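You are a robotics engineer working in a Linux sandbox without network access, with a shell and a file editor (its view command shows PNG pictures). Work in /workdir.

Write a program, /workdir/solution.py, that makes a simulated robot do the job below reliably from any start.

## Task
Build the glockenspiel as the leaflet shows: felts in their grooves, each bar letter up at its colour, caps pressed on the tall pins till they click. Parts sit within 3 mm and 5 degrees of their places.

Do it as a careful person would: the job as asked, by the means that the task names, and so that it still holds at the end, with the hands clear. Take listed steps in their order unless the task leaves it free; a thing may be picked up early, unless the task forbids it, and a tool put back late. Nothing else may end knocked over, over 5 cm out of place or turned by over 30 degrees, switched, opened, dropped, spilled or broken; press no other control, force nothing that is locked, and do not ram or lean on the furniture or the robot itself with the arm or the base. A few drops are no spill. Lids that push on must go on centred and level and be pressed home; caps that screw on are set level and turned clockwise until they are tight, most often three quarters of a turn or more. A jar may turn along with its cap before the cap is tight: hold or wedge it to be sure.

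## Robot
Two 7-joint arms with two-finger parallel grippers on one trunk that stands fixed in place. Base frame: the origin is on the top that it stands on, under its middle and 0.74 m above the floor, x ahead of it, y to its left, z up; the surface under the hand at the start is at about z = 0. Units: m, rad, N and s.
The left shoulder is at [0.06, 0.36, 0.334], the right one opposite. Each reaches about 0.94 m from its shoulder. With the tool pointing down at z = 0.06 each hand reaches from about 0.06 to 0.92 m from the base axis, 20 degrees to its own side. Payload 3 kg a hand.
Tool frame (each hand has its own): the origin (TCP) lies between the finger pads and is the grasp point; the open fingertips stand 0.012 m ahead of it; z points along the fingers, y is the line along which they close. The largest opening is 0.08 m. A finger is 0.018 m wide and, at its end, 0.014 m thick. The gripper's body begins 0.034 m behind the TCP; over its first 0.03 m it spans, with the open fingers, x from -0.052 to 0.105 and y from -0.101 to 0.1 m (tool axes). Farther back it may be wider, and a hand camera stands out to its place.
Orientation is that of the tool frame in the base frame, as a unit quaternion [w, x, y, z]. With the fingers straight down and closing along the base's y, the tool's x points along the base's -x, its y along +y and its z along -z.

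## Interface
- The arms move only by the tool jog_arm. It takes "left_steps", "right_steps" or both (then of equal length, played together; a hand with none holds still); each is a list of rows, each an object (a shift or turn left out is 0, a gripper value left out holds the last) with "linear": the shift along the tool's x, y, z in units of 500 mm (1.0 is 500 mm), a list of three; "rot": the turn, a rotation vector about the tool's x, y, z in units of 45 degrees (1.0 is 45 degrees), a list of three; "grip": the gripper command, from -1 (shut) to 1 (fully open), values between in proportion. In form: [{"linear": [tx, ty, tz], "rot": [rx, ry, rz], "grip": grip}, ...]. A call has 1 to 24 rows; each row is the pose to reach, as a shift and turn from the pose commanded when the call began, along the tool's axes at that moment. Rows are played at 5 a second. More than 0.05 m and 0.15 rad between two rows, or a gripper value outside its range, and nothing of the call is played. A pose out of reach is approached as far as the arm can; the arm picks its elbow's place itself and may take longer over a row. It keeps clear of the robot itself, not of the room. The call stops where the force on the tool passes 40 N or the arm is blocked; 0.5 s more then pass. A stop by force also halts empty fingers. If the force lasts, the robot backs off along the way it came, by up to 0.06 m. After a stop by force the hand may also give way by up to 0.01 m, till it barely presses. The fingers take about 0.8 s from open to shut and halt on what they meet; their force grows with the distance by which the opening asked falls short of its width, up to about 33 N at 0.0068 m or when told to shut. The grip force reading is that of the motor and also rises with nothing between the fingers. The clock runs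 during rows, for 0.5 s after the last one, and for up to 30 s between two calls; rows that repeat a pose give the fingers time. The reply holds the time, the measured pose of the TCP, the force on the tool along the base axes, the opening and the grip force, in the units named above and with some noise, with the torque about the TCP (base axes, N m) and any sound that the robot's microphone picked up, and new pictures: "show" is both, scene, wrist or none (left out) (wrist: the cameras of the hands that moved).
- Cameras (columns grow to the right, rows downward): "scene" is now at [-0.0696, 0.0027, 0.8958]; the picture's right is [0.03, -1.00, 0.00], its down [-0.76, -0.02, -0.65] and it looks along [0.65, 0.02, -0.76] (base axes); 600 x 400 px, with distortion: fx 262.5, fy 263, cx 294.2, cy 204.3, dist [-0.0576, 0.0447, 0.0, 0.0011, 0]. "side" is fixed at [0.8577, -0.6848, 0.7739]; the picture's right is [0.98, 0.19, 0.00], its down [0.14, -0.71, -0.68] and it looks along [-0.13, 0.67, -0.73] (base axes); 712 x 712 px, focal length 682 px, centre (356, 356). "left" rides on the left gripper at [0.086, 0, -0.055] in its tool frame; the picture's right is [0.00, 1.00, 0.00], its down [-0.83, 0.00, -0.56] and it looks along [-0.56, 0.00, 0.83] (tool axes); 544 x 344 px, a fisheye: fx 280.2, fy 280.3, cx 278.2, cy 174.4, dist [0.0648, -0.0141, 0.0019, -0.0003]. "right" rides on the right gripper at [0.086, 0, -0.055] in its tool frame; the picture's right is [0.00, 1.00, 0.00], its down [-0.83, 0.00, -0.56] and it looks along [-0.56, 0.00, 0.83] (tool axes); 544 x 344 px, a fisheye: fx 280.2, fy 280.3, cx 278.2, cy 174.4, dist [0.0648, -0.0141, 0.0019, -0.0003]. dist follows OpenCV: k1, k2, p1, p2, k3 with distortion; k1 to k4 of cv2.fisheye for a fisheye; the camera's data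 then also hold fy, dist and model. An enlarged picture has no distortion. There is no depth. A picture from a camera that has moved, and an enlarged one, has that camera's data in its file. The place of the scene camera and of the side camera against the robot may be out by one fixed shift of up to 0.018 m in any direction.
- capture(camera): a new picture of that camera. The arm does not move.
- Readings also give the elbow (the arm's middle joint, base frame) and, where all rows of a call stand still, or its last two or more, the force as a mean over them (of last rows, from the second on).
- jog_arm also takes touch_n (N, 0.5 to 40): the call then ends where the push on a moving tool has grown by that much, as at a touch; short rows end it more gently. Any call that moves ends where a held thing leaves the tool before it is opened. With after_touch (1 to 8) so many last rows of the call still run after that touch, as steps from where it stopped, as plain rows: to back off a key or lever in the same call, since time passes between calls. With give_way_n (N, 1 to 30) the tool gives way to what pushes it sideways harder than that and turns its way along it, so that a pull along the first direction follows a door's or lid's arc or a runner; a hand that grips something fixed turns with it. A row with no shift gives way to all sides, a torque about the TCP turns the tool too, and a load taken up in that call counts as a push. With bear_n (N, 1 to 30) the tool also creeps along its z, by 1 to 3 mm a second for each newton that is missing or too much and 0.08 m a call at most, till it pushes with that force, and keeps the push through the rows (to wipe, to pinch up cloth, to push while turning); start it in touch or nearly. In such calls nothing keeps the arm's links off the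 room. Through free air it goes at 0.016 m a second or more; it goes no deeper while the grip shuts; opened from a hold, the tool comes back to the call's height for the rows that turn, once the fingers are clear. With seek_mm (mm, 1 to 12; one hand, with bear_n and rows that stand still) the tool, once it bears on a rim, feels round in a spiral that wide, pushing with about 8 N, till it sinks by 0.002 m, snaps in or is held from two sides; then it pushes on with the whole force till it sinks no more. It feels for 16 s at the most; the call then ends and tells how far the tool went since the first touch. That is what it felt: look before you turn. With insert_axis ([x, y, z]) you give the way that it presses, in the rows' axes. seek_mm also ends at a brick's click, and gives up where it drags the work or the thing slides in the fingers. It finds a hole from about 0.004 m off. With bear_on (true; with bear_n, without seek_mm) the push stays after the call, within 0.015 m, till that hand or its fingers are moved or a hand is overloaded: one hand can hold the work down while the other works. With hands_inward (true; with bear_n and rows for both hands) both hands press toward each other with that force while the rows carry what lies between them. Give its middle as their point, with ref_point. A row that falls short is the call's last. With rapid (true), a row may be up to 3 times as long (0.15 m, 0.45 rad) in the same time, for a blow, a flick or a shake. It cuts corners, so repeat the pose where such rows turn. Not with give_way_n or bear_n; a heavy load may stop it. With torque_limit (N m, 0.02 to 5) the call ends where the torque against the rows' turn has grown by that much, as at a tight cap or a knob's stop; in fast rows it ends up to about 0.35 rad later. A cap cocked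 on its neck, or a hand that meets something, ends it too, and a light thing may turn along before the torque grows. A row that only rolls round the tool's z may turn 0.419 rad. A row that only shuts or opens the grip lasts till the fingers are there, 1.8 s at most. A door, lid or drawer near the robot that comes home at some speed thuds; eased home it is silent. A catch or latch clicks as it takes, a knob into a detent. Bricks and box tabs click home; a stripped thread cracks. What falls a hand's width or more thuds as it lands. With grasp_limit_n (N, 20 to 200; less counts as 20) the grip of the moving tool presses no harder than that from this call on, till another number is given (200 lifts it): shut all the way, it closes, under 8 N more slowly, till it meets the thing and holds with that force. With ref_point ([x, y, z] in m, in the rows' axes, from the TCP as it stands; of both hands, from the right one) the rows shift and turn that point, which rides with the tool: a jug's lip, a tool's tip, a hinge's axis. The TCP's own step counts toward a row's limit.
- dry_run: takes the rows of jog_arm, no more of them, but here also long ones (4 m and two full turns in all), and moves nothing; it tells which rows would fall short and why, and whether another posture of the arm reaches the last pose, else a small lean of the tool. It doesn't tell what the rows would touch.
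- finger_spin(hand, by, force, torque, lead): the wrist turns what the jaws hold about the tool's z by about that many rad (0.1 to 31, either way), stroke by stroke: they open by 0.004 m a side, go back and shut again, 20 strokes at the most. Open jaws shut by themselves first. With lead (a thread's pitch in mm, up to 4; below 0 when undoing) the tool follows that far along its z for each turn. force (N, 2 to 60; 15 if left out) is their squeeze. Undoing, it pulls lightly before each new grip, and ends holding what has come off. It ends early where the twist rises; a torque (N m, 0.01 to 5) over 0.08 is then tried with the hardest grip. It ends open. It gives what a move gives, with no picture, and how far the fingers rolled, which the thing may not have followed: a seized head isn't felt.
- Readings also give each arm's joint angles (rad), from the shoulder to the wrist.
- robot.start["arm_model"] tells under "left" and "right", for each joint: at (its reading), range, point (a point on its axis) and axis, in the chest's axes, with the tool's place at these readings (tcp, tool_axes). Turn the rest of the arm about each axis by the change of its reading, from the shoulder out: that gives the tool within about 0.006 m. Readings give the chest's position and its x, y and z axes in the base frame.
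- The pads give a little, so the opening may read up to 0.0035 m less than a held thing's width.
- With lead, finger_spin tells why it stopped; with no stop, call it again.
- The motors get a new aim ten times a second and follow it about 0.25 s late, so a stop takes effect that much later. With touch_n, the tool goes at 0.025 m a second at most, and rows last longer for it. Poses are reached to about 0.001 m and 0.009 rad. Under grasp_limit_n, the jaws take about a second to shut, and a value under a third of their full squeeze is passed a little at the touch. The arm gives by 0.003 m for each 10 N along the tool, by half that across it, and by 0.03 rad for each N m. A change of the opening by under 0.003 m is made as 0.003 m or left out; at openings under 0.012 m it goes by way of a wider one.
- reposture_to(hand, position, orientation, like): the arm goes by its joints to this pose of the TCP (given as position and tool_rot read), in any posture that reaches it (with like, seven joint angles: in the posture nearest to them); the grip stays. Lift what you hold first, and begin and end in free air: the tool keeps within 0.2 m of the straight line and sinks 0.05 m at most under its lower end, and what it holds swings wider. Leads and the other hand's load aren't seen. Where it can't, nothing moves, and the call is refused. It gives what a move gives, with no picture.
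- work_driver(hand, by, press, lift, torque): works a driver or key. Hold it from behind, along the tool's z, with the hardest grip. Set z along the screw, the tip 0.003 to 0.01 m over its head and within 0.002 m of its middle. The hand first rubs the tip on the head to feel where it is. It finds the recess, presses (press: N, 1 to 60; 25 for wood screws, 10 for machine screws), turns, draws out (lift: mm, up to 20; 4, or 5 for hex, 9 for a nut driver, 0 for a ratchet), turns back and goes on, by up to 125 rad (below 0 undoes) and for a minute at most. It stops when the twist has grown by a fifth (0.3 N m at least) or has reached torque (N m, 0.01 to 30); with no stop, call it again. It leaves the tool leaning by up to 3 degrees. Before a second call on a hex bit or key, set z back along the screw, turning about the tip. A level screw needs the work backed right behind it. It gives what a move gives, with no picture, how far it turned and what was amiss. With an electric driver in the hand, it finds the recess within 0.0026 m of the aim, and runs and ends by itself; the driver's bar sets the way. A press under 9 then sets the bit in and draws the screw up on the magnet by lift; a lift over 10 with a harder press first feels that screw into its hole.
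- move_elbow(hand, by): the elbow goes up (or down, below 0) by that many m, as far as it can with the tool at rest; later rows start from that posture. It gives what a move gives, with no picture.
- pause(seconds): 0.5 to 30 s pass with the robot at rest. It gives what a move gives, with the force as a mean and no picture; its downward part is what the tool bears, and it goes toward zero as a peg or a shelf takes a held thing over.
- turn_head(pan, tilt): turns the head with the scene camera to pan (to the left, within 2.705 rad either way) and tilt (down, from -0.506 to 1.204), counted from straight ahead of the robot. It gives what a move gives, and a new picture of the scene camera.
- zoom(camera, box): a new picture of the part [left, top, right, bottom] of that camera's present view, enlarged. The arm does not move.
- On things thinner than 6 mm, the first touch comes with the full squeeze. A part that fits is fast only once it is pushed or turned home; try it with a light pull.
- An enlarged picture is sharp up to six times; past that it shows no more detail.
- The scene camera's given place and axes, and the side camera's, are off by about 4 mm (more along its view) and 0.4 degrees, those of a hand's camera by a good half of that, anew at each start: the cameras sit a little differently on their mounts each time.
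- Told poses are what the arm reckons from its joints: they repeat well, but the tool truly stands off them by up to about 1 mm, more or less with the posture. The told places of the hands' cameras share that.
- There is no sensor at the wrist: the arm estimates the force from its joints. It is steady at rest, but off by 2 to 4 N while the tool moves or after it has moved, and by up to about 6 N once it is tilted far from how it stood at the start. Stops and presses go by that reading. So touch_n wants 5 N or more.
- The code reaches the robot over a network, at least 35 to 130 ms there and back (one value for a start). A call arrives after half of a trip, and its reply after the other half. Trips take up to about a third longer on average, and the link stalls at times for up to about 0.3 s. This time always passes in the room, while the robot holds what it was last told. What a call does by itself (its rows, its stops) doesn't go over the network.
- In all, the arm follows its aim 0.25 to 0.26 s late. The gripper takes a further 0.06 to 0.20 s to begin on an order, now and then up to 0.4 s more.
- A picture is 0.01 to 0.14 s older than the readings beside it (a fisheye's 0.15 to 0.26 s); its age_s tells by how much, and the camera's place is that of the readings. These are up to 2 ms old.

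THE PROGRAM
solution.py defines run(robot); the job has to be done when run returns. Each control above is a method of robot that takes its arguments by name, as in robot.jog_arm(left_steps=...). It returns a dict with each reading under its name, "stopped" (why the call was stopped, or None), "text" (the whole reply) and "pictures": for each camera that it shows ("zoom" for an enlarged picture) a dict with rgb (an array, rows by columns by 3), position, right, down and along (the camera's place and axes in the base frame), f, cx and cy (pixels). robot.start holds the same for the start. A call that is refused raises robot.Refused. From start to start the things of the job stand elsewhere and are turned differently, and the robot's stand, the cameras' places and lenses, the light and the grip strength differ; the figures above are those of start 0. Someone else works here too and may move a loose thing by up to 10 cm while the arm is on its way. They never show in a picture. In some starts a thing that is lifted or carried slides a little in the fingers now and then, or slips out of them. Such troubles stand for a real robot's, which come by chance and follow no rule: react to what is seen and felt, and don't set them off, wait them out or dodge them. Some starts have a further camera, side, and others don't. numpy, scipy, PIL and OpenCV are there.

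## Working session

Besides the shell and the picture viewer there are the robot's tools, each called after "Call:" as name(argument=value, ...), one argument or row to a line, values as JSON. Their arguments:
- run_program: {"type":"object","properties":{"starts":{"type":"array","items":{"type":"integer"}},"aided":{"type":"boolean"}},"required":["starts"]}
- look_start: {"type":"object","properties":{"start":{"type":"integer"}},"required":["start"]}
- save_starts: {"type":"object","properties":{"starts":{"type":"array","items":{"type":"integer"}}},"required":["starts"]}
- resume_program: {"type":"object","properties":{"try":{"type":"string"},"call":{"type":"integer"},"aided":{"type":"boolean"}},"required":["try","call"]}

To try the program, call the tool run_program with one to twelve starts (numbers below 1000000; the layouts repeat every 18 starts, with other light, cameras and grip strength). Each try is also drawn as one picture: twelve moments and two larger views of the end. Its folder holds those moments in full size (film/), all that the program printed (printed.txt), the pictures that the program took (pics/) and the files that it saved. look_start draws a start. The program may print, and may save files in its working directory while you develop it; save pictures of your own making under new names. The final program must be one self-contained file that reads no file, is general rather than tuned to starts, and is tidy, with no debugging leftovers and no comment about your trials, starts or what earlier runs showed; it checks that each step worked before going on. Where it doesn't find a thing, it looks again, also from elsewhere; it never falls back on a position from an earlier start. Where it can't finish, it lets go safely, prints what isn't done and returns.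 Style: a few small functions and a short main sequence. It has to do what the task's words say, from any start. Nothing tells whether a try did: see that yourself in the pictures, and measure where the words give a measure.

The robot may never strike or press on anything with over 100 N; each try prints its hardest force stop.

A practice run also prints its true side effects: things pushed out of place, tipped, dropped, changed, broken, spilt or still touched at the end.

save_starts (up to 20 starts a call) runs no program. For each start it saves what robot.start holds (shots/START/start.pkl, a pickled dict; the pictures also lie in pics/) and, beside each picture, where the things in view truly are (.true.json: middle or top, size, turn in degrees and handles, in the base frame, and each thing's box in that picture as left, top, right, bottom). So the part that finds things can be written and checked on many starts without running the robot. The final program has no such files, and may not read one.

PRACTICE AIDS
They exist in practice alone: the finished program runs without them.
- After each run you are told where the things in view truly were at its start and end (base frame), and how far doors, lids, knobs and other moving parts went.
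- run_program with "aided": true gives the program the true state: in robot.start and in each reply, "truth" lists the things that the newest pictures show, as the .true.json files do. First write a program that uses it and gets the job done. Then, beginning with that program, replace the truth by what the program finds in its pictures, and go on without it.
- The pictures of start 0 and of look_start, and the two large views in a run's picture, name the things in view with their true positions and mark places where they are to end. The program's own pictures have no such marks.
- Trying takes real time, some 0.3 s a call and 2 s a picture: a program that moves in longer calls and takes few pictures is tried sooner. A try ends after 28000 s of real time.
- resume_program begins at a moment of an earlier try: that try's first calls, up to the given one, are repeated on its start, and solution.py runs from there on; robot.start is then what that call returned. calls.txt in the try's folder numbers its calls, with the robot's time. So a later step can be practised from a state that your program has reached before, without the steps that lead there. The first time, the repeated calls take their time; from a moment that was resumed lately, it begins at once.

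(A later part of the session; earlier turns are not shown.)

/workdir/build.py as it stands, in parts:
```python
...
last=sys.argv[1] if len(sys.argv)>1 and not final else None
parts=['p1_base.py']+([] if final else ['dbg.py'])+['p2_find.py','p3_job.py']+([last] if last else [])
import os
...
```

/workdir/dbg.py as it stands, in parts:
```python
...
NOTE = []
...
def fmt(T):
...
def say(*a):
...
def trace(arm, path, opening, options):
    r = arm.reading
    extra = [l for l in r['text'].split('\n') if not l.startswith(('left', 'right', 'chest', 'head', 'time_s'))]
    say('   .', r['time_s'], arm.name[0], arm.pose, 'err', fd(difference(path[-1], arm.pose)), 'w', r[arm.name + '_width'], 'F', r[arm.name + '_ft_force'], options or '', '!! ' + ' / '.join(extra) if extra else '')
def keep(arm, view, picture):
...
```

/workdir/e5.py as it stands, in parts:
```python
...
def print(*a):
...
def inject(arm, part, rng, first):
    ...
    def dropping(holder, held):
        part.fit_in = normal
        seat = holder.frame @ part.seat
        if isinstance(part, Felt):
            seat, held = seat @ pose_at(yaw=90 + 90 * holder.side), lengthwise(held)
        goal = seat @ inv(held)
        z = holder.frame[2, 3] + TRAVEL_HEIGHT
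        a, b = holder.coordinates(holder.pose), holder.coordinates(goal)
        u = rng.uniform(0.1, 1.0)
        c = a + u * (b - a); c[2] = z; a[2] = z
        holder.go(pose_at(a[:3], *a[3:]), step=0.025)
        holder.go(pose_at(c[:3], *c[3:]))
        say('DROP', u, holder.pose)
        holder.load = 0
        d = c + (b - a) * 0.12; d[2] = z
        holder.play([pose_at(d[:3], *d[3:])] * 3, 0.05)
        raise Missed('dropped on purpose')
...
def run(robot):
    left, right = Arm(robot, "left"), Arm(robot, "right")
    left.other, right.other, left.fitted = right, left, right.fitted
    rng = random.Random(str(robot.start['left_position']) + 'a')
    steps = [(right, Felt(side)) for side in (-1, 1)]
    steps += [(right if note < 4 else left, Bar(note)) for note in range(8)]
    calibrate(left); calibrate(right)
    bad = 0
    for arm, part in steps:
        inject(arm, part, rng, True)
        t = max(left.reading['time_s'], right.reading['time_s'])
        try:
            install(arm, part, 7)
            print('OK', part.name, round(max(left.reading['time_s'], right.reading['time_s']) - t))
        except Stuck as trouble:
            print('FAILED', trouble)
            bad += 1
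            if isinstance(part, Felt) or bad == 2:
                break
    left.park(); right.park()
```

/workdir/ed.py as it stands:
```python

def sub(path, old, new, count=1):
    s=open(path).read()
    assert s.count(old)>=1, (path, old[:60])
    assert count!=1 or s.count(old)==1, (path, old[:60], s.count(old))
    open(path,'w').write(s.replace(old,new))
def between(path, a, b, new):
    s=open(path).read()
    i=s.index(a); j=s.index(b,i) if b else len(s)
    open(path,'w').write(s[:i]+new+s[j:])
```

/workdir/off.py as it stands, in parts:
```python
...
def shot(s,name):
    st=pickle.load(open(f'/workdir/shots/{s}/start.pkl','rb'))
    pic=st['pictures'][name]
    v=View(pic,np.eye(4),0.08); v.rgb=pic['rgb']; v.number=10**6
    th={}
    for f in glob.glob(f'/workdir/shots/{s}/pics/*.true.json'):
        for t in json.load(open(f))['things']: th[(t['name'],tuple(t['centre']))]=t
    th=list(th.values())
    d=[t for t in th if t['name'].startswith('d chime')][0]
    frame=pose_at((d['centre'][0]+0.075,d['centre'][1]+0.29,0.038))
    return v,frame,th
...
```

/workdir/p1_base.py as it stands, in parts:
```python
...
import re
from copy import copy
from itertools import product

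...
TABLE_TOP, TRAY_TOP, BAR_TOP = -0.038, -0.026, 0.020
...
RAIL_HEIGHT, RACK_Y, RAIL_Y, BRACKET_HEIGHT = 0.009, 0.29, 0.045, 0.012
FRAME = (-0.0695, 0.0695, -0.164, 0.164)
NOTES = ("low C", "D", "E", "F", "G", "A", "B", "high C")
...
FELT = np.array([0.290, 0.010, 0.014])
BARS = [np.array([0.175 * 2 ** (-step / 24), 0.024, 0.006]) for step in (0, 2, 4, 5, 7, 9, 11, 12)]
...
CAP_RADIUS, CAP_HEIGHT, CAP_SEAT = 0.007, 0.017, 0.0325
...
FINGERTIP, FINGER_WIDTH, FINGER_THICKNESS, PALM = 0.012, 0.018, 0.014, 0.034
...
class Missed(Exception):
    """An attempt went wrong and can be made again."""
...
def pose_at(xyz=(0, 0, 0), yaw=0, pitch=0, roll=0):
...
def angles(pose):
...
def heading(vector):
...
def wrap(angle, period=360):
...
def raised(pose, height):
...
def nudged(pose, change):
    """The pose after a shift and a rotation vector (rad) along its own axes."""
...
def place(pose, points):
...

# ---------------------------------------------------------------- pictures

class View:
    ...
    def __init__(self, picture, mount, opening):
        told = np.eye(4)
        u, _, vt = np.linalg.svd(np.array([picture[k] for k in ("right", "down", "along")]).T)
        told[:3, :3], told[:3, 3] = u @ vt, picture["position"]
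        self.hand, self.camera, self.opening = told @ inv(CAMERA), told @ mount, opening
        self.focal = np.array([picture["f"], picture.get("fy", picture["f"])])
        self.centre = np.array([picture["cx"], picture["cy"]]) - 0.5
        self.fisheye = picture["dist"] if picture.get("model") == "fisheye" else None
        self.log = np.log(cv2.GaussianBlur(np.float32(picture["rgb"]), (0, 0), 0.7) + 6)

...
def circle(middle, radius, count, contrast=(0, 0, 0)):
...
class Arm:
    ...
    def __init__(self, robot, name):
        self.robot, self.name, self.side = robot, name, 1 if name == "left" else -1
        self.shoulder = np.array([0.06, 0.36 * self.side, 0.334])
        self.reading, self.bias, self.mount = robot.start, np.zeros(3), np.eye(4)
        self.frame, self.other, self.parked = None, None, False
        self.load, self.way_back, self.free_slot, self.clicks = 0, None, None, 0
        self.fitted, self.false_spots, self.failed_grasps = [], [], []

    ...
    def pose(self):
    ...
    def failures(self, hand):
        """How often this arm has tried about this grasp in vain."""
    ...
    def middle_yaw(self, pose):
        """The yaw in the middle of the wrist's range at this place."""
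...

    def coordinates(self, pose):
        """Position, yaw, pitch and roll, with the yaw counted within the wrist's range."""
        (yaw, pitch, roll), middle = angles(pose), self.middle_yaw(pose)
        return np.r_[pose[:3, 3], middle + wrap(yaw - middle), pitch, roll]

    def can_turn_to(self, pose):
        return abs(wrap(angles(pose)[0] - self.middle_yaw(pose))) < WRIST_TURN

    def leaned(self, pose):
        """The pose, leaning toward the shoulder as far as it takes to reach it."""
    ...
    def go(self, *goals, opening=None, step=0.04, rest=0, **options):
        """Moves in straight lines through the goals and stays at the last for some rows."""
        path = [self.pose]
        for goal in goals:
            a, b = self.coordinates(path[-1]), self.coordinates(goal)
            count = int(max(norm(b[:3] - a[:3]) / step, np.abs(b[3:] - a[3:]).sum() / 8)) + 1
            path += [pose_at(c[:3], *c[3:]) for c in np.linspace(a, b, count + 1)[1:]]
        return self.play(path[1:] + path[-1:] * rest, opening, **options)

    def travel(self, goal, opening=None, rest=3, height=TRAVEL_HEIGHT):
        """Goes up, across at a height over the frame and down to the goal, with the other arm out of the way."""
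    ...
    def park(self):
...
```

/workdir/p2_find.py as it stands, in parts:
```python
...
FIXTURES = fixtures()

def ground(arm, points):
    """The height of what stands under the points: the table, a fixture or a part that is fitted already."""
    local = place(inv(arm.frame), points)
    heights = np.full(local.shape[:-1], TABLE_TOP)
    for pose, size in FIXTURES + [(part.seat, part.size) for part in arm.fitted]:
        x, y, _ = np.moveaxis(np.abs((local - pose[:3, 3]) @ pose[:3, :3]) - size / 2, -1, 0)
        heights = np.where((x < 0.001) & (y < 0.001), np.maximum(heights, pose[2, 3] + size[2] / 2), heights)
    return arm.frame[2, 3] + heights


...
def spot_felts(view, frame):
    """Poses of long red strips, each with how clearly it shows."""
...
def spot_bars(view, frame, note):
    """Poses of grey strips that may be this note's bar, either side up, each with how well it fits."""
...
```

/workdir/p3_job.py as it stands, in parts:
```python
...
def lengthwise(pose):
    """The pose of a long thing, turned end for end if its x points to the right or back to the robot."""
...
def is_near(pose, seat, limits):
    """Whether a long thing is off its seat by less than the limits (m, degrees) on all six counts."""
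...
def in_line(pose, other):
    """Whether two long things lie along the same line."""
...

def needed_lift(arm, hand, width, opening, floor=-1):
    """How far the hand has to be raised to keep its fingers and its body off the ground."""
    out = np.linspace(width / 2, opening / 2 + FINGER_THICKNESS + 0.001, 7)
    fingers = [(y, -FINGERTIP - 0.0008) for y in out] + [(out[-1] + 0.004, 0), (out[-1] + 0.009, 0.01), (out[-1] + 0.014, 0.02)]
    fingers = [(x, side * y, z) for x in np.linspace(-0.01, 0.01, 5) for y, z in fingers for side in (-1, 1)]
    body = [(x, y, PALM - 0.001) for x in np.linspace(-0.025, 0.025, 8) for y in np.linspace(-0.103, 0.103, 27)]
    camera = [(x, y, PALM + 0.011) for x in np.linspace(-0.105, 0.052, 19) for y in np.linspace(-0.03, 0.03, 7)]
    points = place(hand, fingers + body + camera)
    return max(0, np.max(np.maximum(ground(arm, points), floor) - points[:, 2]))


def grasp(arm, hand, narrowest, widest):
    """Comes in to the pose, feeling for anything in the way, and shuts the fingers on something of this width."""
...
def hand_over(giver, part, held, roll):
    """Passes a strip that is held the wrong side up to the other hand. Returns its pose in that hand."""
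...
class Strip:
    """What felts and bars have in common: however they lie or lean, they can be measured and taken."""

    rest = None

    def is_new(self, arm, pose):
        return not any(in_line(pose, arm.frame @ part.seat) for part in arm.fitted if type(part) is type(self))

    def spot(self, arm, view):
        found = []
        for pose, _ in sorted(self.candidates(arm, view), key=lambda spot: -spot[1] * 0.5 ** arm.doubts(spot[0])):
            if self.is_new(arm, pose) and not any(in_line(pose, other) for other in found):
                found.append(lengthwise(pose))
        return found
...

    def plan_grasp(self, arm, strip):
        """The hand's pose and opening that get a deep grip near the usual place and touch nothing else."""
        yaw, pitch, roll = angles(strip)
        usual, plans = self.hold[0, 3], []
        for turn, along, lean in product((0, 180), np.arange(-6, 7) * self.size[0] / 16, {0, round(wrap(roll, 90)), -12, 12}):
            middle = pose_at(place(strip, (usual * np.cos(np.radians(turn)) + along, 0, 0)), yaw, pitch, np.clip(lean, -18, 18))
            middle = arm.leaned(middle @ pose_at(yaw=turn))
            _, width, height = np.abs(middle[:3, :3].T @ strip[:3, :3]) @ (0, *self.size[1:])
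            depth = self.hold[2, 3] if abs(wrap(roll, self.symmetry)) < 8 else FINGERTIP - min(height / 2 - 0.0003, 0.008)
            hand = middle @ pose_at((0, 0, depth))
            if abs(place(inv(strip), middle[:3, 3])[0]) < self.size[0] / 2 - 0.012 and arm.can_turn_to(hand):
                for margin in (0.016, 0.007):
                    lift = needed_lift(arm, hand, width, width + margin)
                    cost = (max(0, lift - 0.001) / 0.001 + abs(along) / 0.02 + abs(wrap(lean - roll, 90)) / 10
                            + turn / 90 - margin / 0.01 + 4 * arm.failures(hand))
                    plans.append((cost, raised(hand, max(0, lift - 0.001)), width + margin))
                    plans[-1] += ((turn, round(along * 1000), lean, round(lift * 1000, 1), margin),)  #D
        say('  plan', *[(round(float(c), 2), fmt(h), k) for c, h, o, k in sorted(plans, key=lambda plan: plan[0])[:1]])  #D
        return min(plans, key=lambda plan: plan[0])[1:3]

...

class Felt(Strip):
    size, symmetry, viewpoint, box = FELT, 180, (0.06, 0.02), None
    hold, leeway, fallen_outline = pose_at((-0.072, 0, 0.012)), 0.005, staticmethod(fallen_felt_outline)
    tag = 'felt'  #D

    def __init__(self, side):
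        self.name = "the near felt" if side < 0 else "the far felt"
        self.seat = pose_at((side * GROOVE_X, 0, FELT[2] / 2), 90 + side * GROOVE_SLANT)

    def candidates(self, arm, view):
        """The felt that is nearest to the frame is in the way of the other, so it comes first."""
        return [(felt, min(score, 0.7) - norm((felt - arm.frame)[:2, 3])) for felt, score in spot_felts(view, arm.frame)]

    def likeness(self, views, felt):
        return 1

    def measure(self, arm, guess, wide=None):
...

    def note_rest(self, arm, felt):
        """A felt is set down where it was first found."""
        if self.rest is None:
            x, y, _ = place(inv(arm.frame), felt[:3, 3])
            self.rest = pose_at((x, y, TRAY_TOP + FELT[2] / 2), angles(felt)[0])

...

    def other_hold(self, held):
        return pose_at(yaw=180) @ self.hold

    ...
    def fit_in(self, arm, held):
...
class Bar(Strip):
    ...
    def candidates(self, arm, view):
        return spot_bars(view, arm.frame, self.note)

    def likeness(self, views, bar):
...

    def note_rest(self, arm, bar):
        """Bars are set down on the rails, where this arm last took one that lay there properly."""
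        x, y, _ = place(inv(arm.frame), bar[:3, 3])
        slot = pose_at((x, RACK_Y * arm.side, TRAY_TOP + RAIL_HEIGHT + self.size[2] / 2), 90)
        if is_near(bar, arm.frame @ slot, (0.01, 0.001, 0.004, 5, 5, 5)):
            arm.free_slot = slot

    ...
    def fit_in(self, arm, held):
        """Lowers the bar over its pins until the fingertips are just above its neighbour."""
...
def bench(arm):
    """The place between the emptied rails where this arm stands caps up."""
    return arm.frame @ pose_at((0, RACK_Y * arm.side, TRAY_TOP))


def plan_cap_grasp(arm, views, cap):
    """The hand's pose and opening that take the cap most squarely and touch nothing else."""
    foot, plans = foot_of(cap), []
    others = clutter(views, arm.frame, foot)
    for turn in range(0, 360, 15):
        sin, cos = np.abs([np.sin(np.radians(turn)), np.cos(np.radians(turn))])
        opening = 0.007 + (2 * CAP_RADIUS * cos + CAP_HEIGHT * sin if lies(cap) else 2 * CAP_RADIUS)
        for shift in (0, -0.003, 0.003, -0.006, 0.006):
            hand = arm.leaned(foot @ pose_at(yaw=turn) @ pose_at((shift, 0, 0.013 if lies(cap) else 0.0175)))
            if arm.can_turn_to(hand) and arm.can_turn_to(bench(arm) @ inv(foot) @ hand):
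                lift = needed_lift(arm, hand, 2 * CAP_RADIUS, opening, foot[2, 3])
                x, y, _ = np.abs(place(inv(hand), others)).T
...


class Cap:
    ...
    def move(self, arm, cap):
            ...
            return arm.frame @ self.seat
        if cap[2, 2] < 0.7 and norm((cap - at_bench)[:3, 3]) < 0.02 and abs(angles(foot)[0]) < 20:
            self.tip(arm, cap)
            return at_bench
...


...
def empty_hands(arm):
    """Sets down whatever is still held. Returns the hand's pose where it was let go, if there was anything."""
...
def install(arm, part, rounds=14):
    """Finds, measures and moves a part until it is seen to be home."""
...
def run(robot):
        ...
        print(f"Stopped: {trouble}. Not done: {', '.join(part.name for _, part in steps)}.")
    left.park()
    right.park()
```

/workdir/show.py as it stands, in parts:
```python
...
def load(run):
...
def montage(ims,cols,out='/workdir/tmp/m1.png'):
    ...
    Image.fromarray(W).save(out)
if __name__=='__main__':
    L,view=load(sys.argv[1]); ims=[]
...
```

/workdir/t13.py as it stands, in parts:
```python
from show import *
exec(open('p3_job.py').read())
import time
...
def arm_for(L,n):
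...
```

View /workdir/start0/pics/000_side.png

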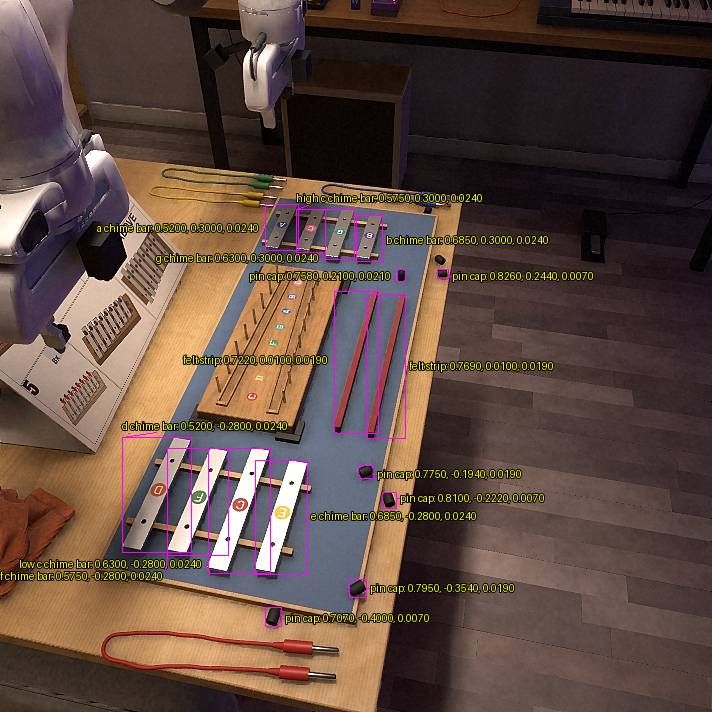

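```bash
cd /workdir && grep "leant" runs/010_start14/trace.txt | cut -c1-60,130-420; python3 - <<'E'
from PIL import Image
import glob
ims=[]
for s in (14,10,0):
    im=Image.open(f'shots/{s}/pics/000_scene.png').convert('RGB').crop((120,150,480,400)).resize((720,500),Image.BICUBIC); ims.append(im)
W=Image.new('RGB',(2160,500))
for k,i in enumerate(ims): W.paste(i,(720*k,0))
W.resize((1800,417)).save('tmp/m1.png')
E
```

```text
   . 440.8 l (594.8 298.9 40.2 | 0.07 -29.80 -0.26) err [0.6 left forearm leant on something, up to 6 N
   . 442 l (594.6 298.9 34.1 | 0.03 -29.80 -0.13) err [2.42 : 6} !! the left forearm leant on something, up to 17 N / stops so far: 1 / stopped in row 4 (left hand): the arm was blocked; the commanded pose is now the measured one
   . 525.6 l (593.9 298.6 34.2 | -0.07 -30.13 0.26) err [1.9_n': 6} !! the left forearm leant on something, up to 12 N / stops so far: 2 / stopped in row 3 (left hand): the arm was blocked; the commanded pose is now the measured one
```

View /workdir/tmp/m1.png

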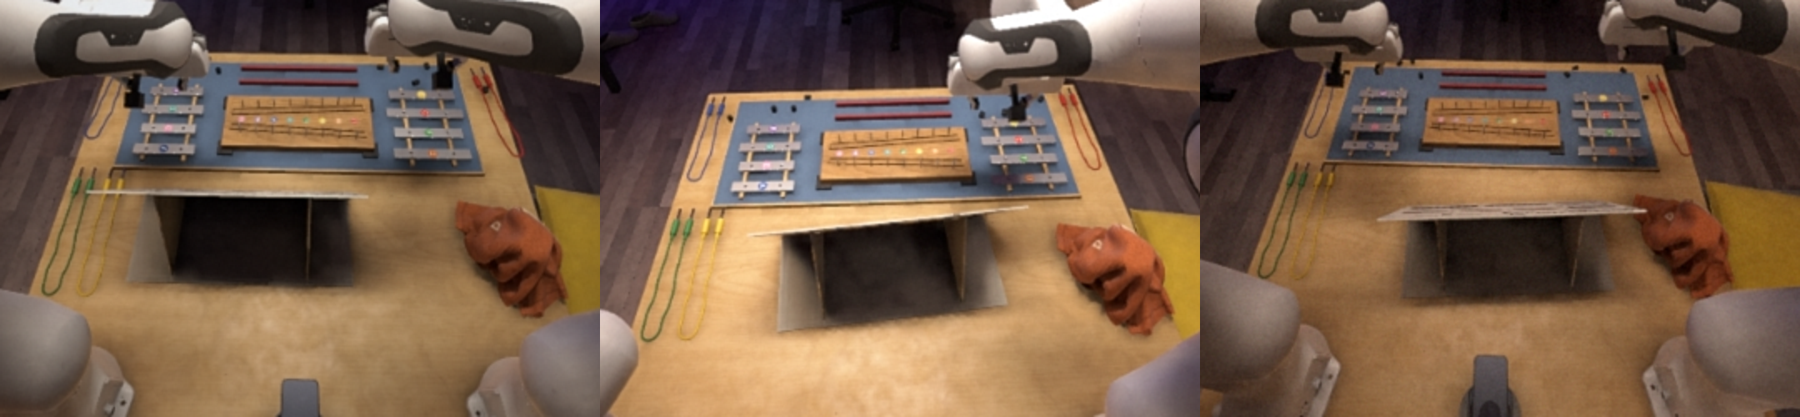

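```bash
cd /workdir && cat > t15.py <<'E'
import pickle,numpy as np,cv2
from PIL import Image
from show import montage
def proj(pic,P):
    R=np.array([pic[k] for k in ('right','down','along')]); p=(P-np.array(pic['position']))@R.T
    K=np.array([[pic['f'],0,pic['cx']-.5],[0,pic.get('fy',pic['f']),pic['cy']-.5],[0,0,1]])
    return cv2.projectPoints(p.reshape(-1,3),np.zeros(3),np.zeros(3),K,np.array(pic.get('dist',[0]*5),float))[0].reshape(P.shape[:-1]+(2,))
if __name__=='__main__':
  ims=[]
  for s in range(18):
    st=pickle.load(open(f'shots/{s}/start.pkl','rb')); pic=st['pictures']['scene']
    x,y=np.meshgrid(np.arange(0.45,0.15,-0.002),np.arange(0.4,-0.4,-0.002),indexing='ij')
    im=cv2.remap(pic['rgb'],np.float32(proj(pic,np.dstack([x,y,0*x+0.27]))),None,cv2.INTER_LINEAR)
    im=np.uint8(255*(im/255)**0.7)
    im[25::50,::4]=(0,255,0); im[::4,::50]=(0,255,0)
    cv2.putText(im,str(s)+(' side' if 'side' in st['pictures'] else ''),(2,14),0,0.5,(255,255,0),1); ims.append(im)
  montage(ims,4)
E
python3 t15.py
```

```text
(no output)
```

View /workdir/tmp/m1.png

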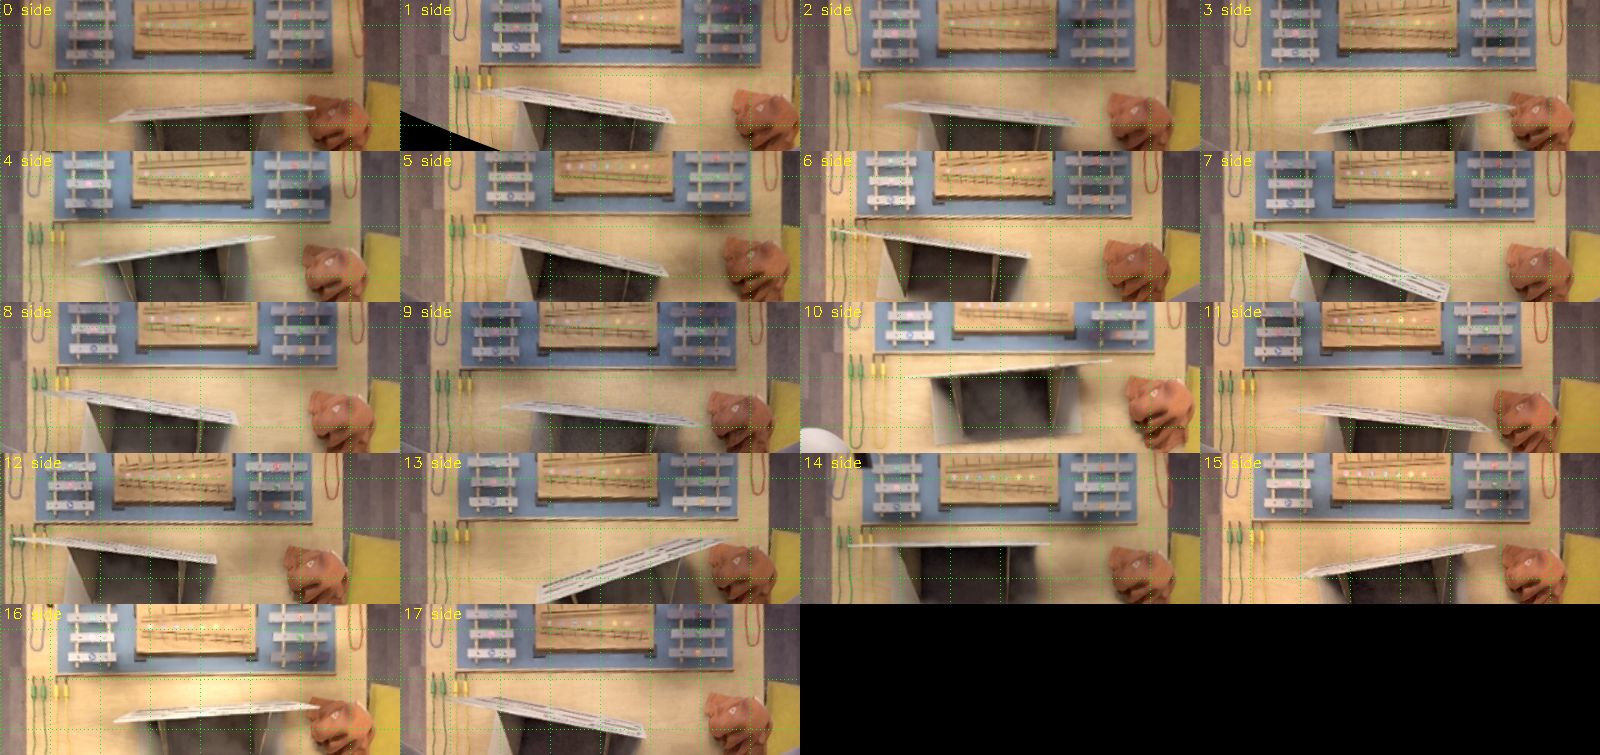

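```bash
cd /workdir && cat > t16.py <<'E'
from t15 import *
ims=[]
for s in (14,10,6,12):
    st=pickle.load(open(f'shots/{s}/start.pkl','rb')); sc=st['pictures']['scene']; si=st['pictures']['side']
    im=np.uint8(255*(si['rgb']/255)**0.7).copy()
    c={14:[(0.268,0.302),(0.266,-0.098)],10:[(0.298,0.185),(0.334,-0.222)],6:[(0.292,0.340),(0.240,-0.062)],12:[(0.278,0.374),(0.236,-0.030)]}[s]
    eye=np.array(sc['position'])
    for x,y in c:
        for z in (0.21,0.24,0.27,0.30,0.33):
            P=eye+(np.array([x,y,0.27])-eye)*(z-eye[2])/(0.27-eye[2])
            u=proj(si,P[None])[0]; cv2.circle(im,(int(u[0]),int(u[1])),2,(0,255,0) if z!=0.27 else (255,0,0),-1)
    ims.append(cv2.resize(im[20:470,:400],None,fx=1.1,fy=1.1))
montage(ims,4)
E
python3 t16.py
```

```text
(no output)
```

View /workdir/tmp/m1.png

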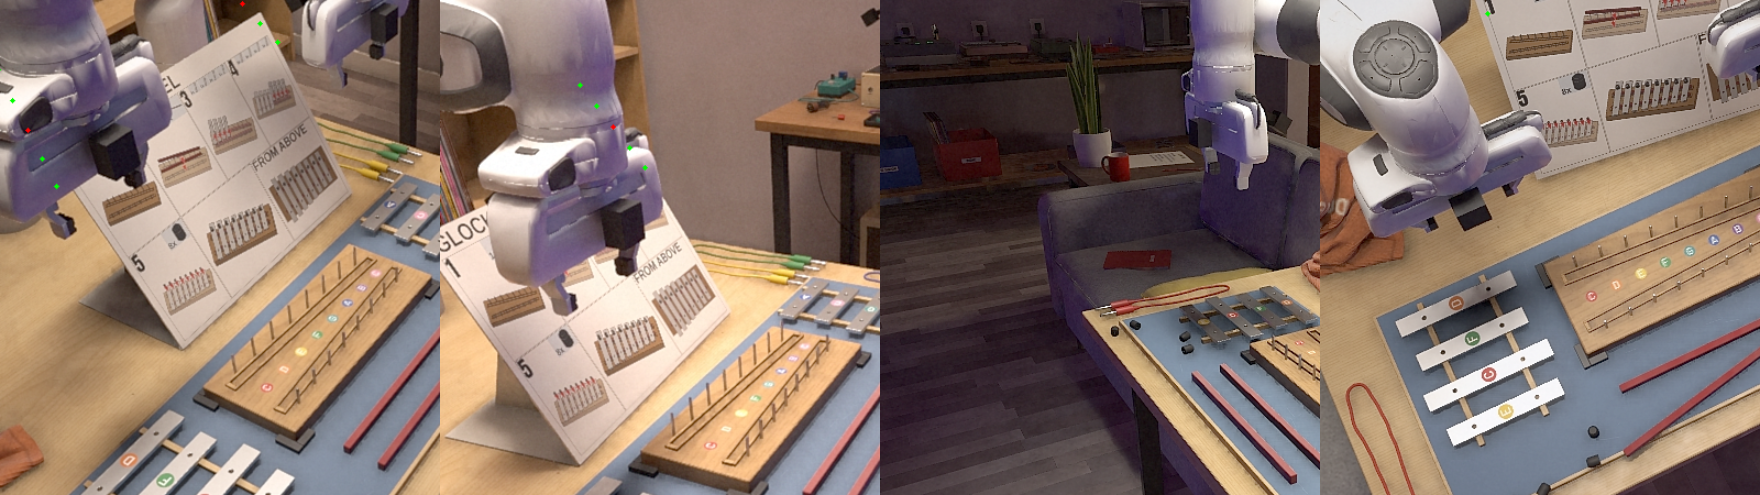

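```bash
cd /workdir
python3 - <<'E'
from ed import *
P1,P2,P3='p1_base.py','p2_find.py','p3_job.py'
between(P1,'    def coordinates(','    def can_turn_to','''    def coordinates(self, pose):
        """Position, yaw within the wrist's range, and the tilt about the base's x and y that follows it."""
        axis = np.cross((0, 0, 1), pose[:3, 2])
        tilt = axis * np.arctan2(norm(axis), pose[2, 2]) / (norm(axis) or 1)
        yaw, middle = heading(Rotation.from_rotvec(-tilt).apply(pose[:3, 0])), self.middle_yaw(pose)
        return np.r_[pose[:3, 3], middle + wrap(yaw - middle), np.degrees(tilt[:2])]

''')
sub(P1,"path += [pose_at(c[:3], *c[3:]) for c in np.linspace(a, b, count + 1)[1:]]",
"path += [nudged(pose_at(c[:3]), (0, 0, 0, *np.radians(c[4:]), 0)) @ pose_at(yaw=c[3])\n                     for c in np.linspace(a, b, count + 1)[1:]]")
sub(P1,"self.load, self.way_back, self.free_slot, self.clicks = 0, None, None, 0","self.load, self.way_back, self.free_place, self.clicks = 0, None, pose_at(FREE_PLACE, 90), 0")
sub(P1,"FRAME = (-0.0695, 0.0695, -0.164, 0.164)","FRAME, FREE_PLACE = (-0.0695, 0.0695, -0.164, 0.164), (0.125, 0, TRAY_TOP)")
sub(P2,'''def ground(arm, points):
    """The height of what stands under the points: the table, a fixture or a part that is fitted already."""''','''def ground(arm, points, loose=()):
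    """The height of what stands under the points: the table, a fixture, a fitted part or one of the loose ones."""''')
sub(P2,"for pose, size in FIXTURES + [(part.seat, part.size) for part in arm.fitted]:","for pose, size in (*FIXTURES, *((part.seat, part.size) for part in arm.fitted), *loose):")
sub(P3,"def needed_lift(arm, hand, width, opening, floor=-1):","def needed_lift(arm, hand, width, opening, loose=(), floor=-1):")
sub(P3,"np.maximum(ground(arm, points), floor)","np.maximum(ground(arm, points, loose), floor)")
sub(P3,"needed_lift(arm, hand, 2 * CAP_RADIUS, opening, foot[2, 3])","needed_lift(arm, hand, 2 * CAP_RADIUS, opening, floor=foot[2, 3])")
sub(P3,"    rest = None\n\n","    neighbours = ()\n\n")
between(P3,'    def plan_grasp(','class Felt(','''    def in_the_way(self, arm, strip):
        return [(inv(arm.frame) @ pose, size) for pose, size in self.neighbours if not in_line(pose, strip)]

    def plan_grasp(self, arm, strip, loose):
        """The cost, hand's pose and opening of the grasp that gets the best grip and touches nothing else."""
        (yaw, pitch, roll), plans = angles(strip), []
        section = np.array(list(product((0,), (-0.5, 0.5), (-0.5, 0.5)))) * self.size
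        usual, wanted = self.hold[0, 3], FINGERTIP - self.hold[2, 3] + self.size[2] / 2 - 0.0005
        holds = [usual, -usual, *np.linspace(-1, 1, 14) * (self.size[0] / 2 - 0.013)]
        for along, turn, lean in product(holds, (0, 180), {0, round(wrap(roll, 90)), -5, 5, -12, 12}):
            middle = pose_at(place(strip, (along, 0, 0)), yaw, pitch, np.clip(lean, -18, 18)) @ pose_at(yaw=turn)
            if not arm.can_turn_to(middle):
                continue
            middle = arm.leaned(middle)
            corners = section @ strip[:3, :3].T @ middle[:3, :3]
            _, width, height = np.ptp(corners, axis=0)
            lowest_touch = min(corners[np.argmax(corners @ (0, side, 0.5)), 2] for side in (-1, 1))
            depth = min(height / 2 - 0.0003, 0.008) if abs(wrap(roll, self.symmetry)) > 8 else FINGERTIP - self.hold[2, 3]
            hand = middle @ pose_at((0, 0, FINGERTIP - depth))
            for margin in (0.016, 0.007):
                lift = max(0, needed_lift(arm, hand, width, width + margin, loose) - 0.001)
                overlap = depth + lowest_touch - lift
                cost = (max(0, wanted - overlap) / 0.001 + 20 * (overlap < 0.0025) + 10 * arm.failures(hand)
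                        + min(abs(along * np.cos(np.radians(turn)) - usual) / 0.015, 2) + abs(along) / 0.1
                        + abs(wrap(lean - roll, 90)) / 10 + turn / 90 - margin / 0.01)
                plans.append((cost, raised(hand, lift), width + margin))
                plans[-1] += ((turn, round(along * 1000), lean, round(float(lift) * 1000, 1), round(float(overlap) * 1000, 1), margin),)  #D
        say('  plan', *[(round(float(c), 2), fmt(h), k) for c, h, o, k in sorted(plans, key=lambda plan: plan[0])[:1]])  #D
        return min(plans, key=lambda plan: plan[0])[:3]

    def nudge(self, arm, strip, loose):
        """Pushes a strip that has no room beside it along its length, until it has some at one end."""
        level, plans = pose_at(strip[:3, 3], *angles(strip)[:2]), []
        for way, distance in product((-1, 1), (0.035, 0.055, 0.075)):
            then = self.plan_grasp(arm, level @ pose_at((way * distance, 0, 0)) @ inv(level) @ strip, loose)[0]
            for turn, aside in product(range(0, 360, 90), (0, -0.007, 0.007)):
                ends = [place(level, (way * (at - self.size[0] / 2), aside, FINGERTIP - 0.002)) for at in (-0.024, distance - 0.012)]
                path = [arm.leaned(pose_at(at, angles(level)[0] + turn)) for at in np.linspace(*ends, 4)]
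                lift = max(needed_lift(arm, hand, 0, 0, loose) for hand in path)
                cost = then + distance / 0.02 + lift / 0.0005 + abs(aside) / 0.007 + 10 * arm.failures(path[0])
                if arm.can_turn_to(path[0]):
                    plans.append((cost, raised(path[0], lift), raised(path[-1], lift)))
        cost, start, end = min(plans, key=lambda plan: plan[0])
        say('  nudge', float(cost), start, end)  #D
        arm.travel(raised(start, 0.035), opening=0, rest=1)
        if not (arm.go(start, step=0.005, touch_n=7) and arm.go(end, step=0.005, touch_n=12)):
            arm.failed_grasps.append(start)
        arm.go(raised(arm.pose, 0.02))
        raise Missed("there was no room for the fingers, so it was pushed along")

    def rest_for(self, arm, held, lean=0):
        """The hand's pose that sets the held strip down at the free place."""
        rest = arm.frame @ raised(arm.free_place, self.size[2] / 2 - 0.002)
        hands = [arm.leaned(rest @ pose_at(yaw=turn, roll=lean) @ inv(held)) for turn in (0, 180)]
        return hands[0] if arm.can_turn_to(hands[0]) else hands[1]

    def move(self, arm, strip):
        """Fits a strip that comes up squarely, turns over one that is the wrong side up, sets down any other."""
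        loose = self.in_the_way(arm, strip)
        cost, hand, opening = self.plan_grasp(arm, strip, loose)
        if cost > 12:
            self.nudge(arm, strip, loose)
        arm.travel(raised(hand, 0.035), opening=opening, rest=1)
        grasp(arm, hand, min(self.size), norm(self.size[1:]))
        seen = inv(hand) @ strip
        yaw, pitch, seen_roll = angles(seen)
        rolls = [roll for roll in (0, 90, 180, -90) if abs(self.size[1 + roll % 180 // 90] - 0.0018 - arm.opening) < 0.0018]
        roll = wrap(min(rolls, key=lambda roll: abs(wrap(roll - seen_roll)), default=seen_roll), self.symmetry)
        held = pose_at(seen[:3, 3] * (1, 0, 1), yaw, pitch)
        say('  held', seen, 'w', arm.opening, 'roll', float(roll))  #D
        self.note_place(arm, strip)
        arm.way_back = self.rest_for(arm, held, np.clip(-roll, -20, 20) if abs(roll) < 0.4 * self.symmetry else 0)
        if not rolls or abs(wrap(seen_roll, 90)) > 10 or abs(pitch) > 4 or abs(held[0, 3] + self.hold[0, 3]) > self.leeway:
            return None
        if abs(roll) == self.symmetry / 2:
            seated = self.fit_in(arm.other, hand_over(arm, self, lengthwise(held), abs(roll)))
        else:
            seated = roll == 0 and self.fit_in(arm, held)
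        return arm.frame @ self.seat if seated else None


''')
between(P3,'''    def candidates(self, arm, view):
        """The felt that''','    def likeness','''    def candidates(self, arm, view):
        """The felt that is nearest to the frame is in the way of the other, so it comes first."""
        felts = list(spot_felts(view, arm.frame))
        self.neighbours = [(felt, FELT) for felt, score in felts if score > 0.85 and felt[2, 3] < arm.frame[2, 3] - 0.015]
        return [(felt, min(score, 0.7) - norm((felt - arm.frame)[:2, 3])) for felt, score in felts]

''')
between(P3,'''    def note_rest(self, arm, felt)''','    def other_hold','''    def note_place(self, arm, felt):
        pass

''')
sub(P3,'''        return spot_bars(view, arm.frame, self.note)
''','''        self.neighbours = [(bar, BARS[note]) for note in range(self.note + 1, self.note // 4 * 4 + 4)
                           for bar, score in spot_bars(view, arm.frame, note) if score > 0.7]
        return spot_bars(view, arm.frame, self.note)
''')
between(P3,'''    def note_rest(self, arm, bar)''','    def other_hold','''    def note_place(self, arm, bar):
        """The place on the rails where a bar lay properly is free from now on."""
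        slot = pose_at((place(inv(arm.frame), bar[:3, 3])[0], RACK_Y * arm.side, TRAY_TOP + RAIL_HEIGHT), 90)
        if is_near(bar, arm.frame @ slot, (0.01, 0.001, 0.007, 5, 5, 5)):
            arm.free_place = slot

''')
sub(P3,'''    """The place between the emptied rails where this arm stands caps up."""
    return arm.frame @ pose_at((0, RACK_Y * arm.side, TRAY_TOP))''','''    """The place between the emptied rails where this arm stands caps up, turned to keep the wrist off the leaflet."""
    return arm.frame @ pose_at((0, RACK_Y * arm.side, TRAY_TOP), -60 * arm.side)''')
sub(P3,"abs(angles(foot)[0]) < 20:","abs(angles(inv(at_bench) @ foot)[0]) < 20:")
sub(P3,'''    left.park()
    right.park()''','''        with suppress(Missed):
            empty_hands(right)
    left.park()
    right.park()''')
sub(P1,"from copy import copy\n","from contextlib import suppress\nfrom copy import copy\n")
sub('dbg.py',"'w', r[arm.name + '_width'],","'w', r[arm.name + '_width'], 'E', round(r[arm.name + '_elbow'][2], 2),")
sub('e5.py',"holder.go(pose_at(a[:3], *a[3:]), step=0.025)","P = lambda c: pose_at(c[:3], c[3])\n        holder.go(P(a), step=0.025)")
sub('e5.py',"holder.go(pose_at(c[:3], *c[3:]))","holder.go(P(c))")
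sub('e5.py',"[pose_at(d[:3], *d[3:])]","[P(d)]")
sub('e5.py',"install(arm, part, 7)","install(arm, part, 8)")
E
cat > t17.py <<'E'
from t13 import *
for run,n,fitted in (('11_4',36,1),('11_16',17,0),('11_2',30,1),('11_2',17,0),('11_5',14,0)):
    L,view=load(run); a=arm_for(L,n); a.fitted=[Felt(-1)][:fitted]; f=Felt(1)
    p=L[n]['fits'][-1][1]; t=time.time(); c=f.plan_grasp(a,p,[])[0]; print(run,fmt(p),NOTE[-1],round(time.time()-t,1))
    if c>12:
        a.travel=lambda *a,**k:1/0
        try: f.nudge(a,p,[])
        except ZeroDivisionError: print(NOTE[-1],round(time.time()-t,1))
a.reading={'right_position':np.array([.6,0,.1]),'right_tool_rot':[0,0,1,0]}
for p in (pose_at((.6,0,.1),100,20,-10),pose_at((.6,0,.1),0,0,90),pose_at((.6,0,.1),180,0,45)):
    c=a.coordinates(p); print(np.round(c,1),np.abs(nudged(pose_at(c[:3]), (0, 0, 0, *np.radians(c[4:]), 0)) @ pose_at(yaw=c[3])-p).max())
E
python3 t17.py; python3 build.py e5.py
```

```text
11_4 (681.1 9.8 27.7 | 91.82 -1.81 -60.70)   plan (28.65, '(682.6 19.8 44.9 | 91.82 -1.81 18.00)', (0, 10, 29, 11.1, -1.6, 0.016)) 0.2
  nudge 5.5 (693.5 -159.1 32.4 | 91.82 0.00 0.00) (691.3 -92.2 34.5 | 91.82 0.00 0.00) 2.0
11_16 (682.6 85.2 16.3 | 89.29 0.22 0.00)   plan (6.8, '(682.0 194.2 30.6 | 91.00 -13.14 -10.02)', (0, 112, 5, 3.3, 2.6, 0.007)) 0.2
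11_2 (702.0 12.1 16.5 | 90.28 0.03 -0.00)   plan (-0.38, '(703.4 -59.9 28.5 | 90.28 0.03 5.00)', (0, -72, 5, 0.0, 6.5, 0.016)) 0.2
11_2 (606.8 10.5 47.2 | 87.25 -0.73 46.24)   plan (5.08, '(608.8 82.4 57.9 | 87.25 -0.73 -18.00)', (0, 72, -44, 5.2, 3.5, 0.007)) 0.2
11_5 (722.1 -40.9 17.6 | 89.96 -0.01 -0.00)   plan (-0.88, '(722.1 -112.9 29.6 | 89.96 -0.01 0.00)', (0, -72, 0, 0.0, 7.0, 0.016)) 0.2
[ 6.000e-01  0.000e+00  1.000e-01  1.018e+02 -1.770e+01 -1.350e+01] 2.498001805406602e-16
[ 0.6  0.   0.1  0.  90.   0. ] 6.123233995736767e-17
[ 6.0e-01  0.0e+00  1.0e-01  1.8e+02 -4.5e+01  0.0e+00] 2.465190328815662e-32
1306 lines
```

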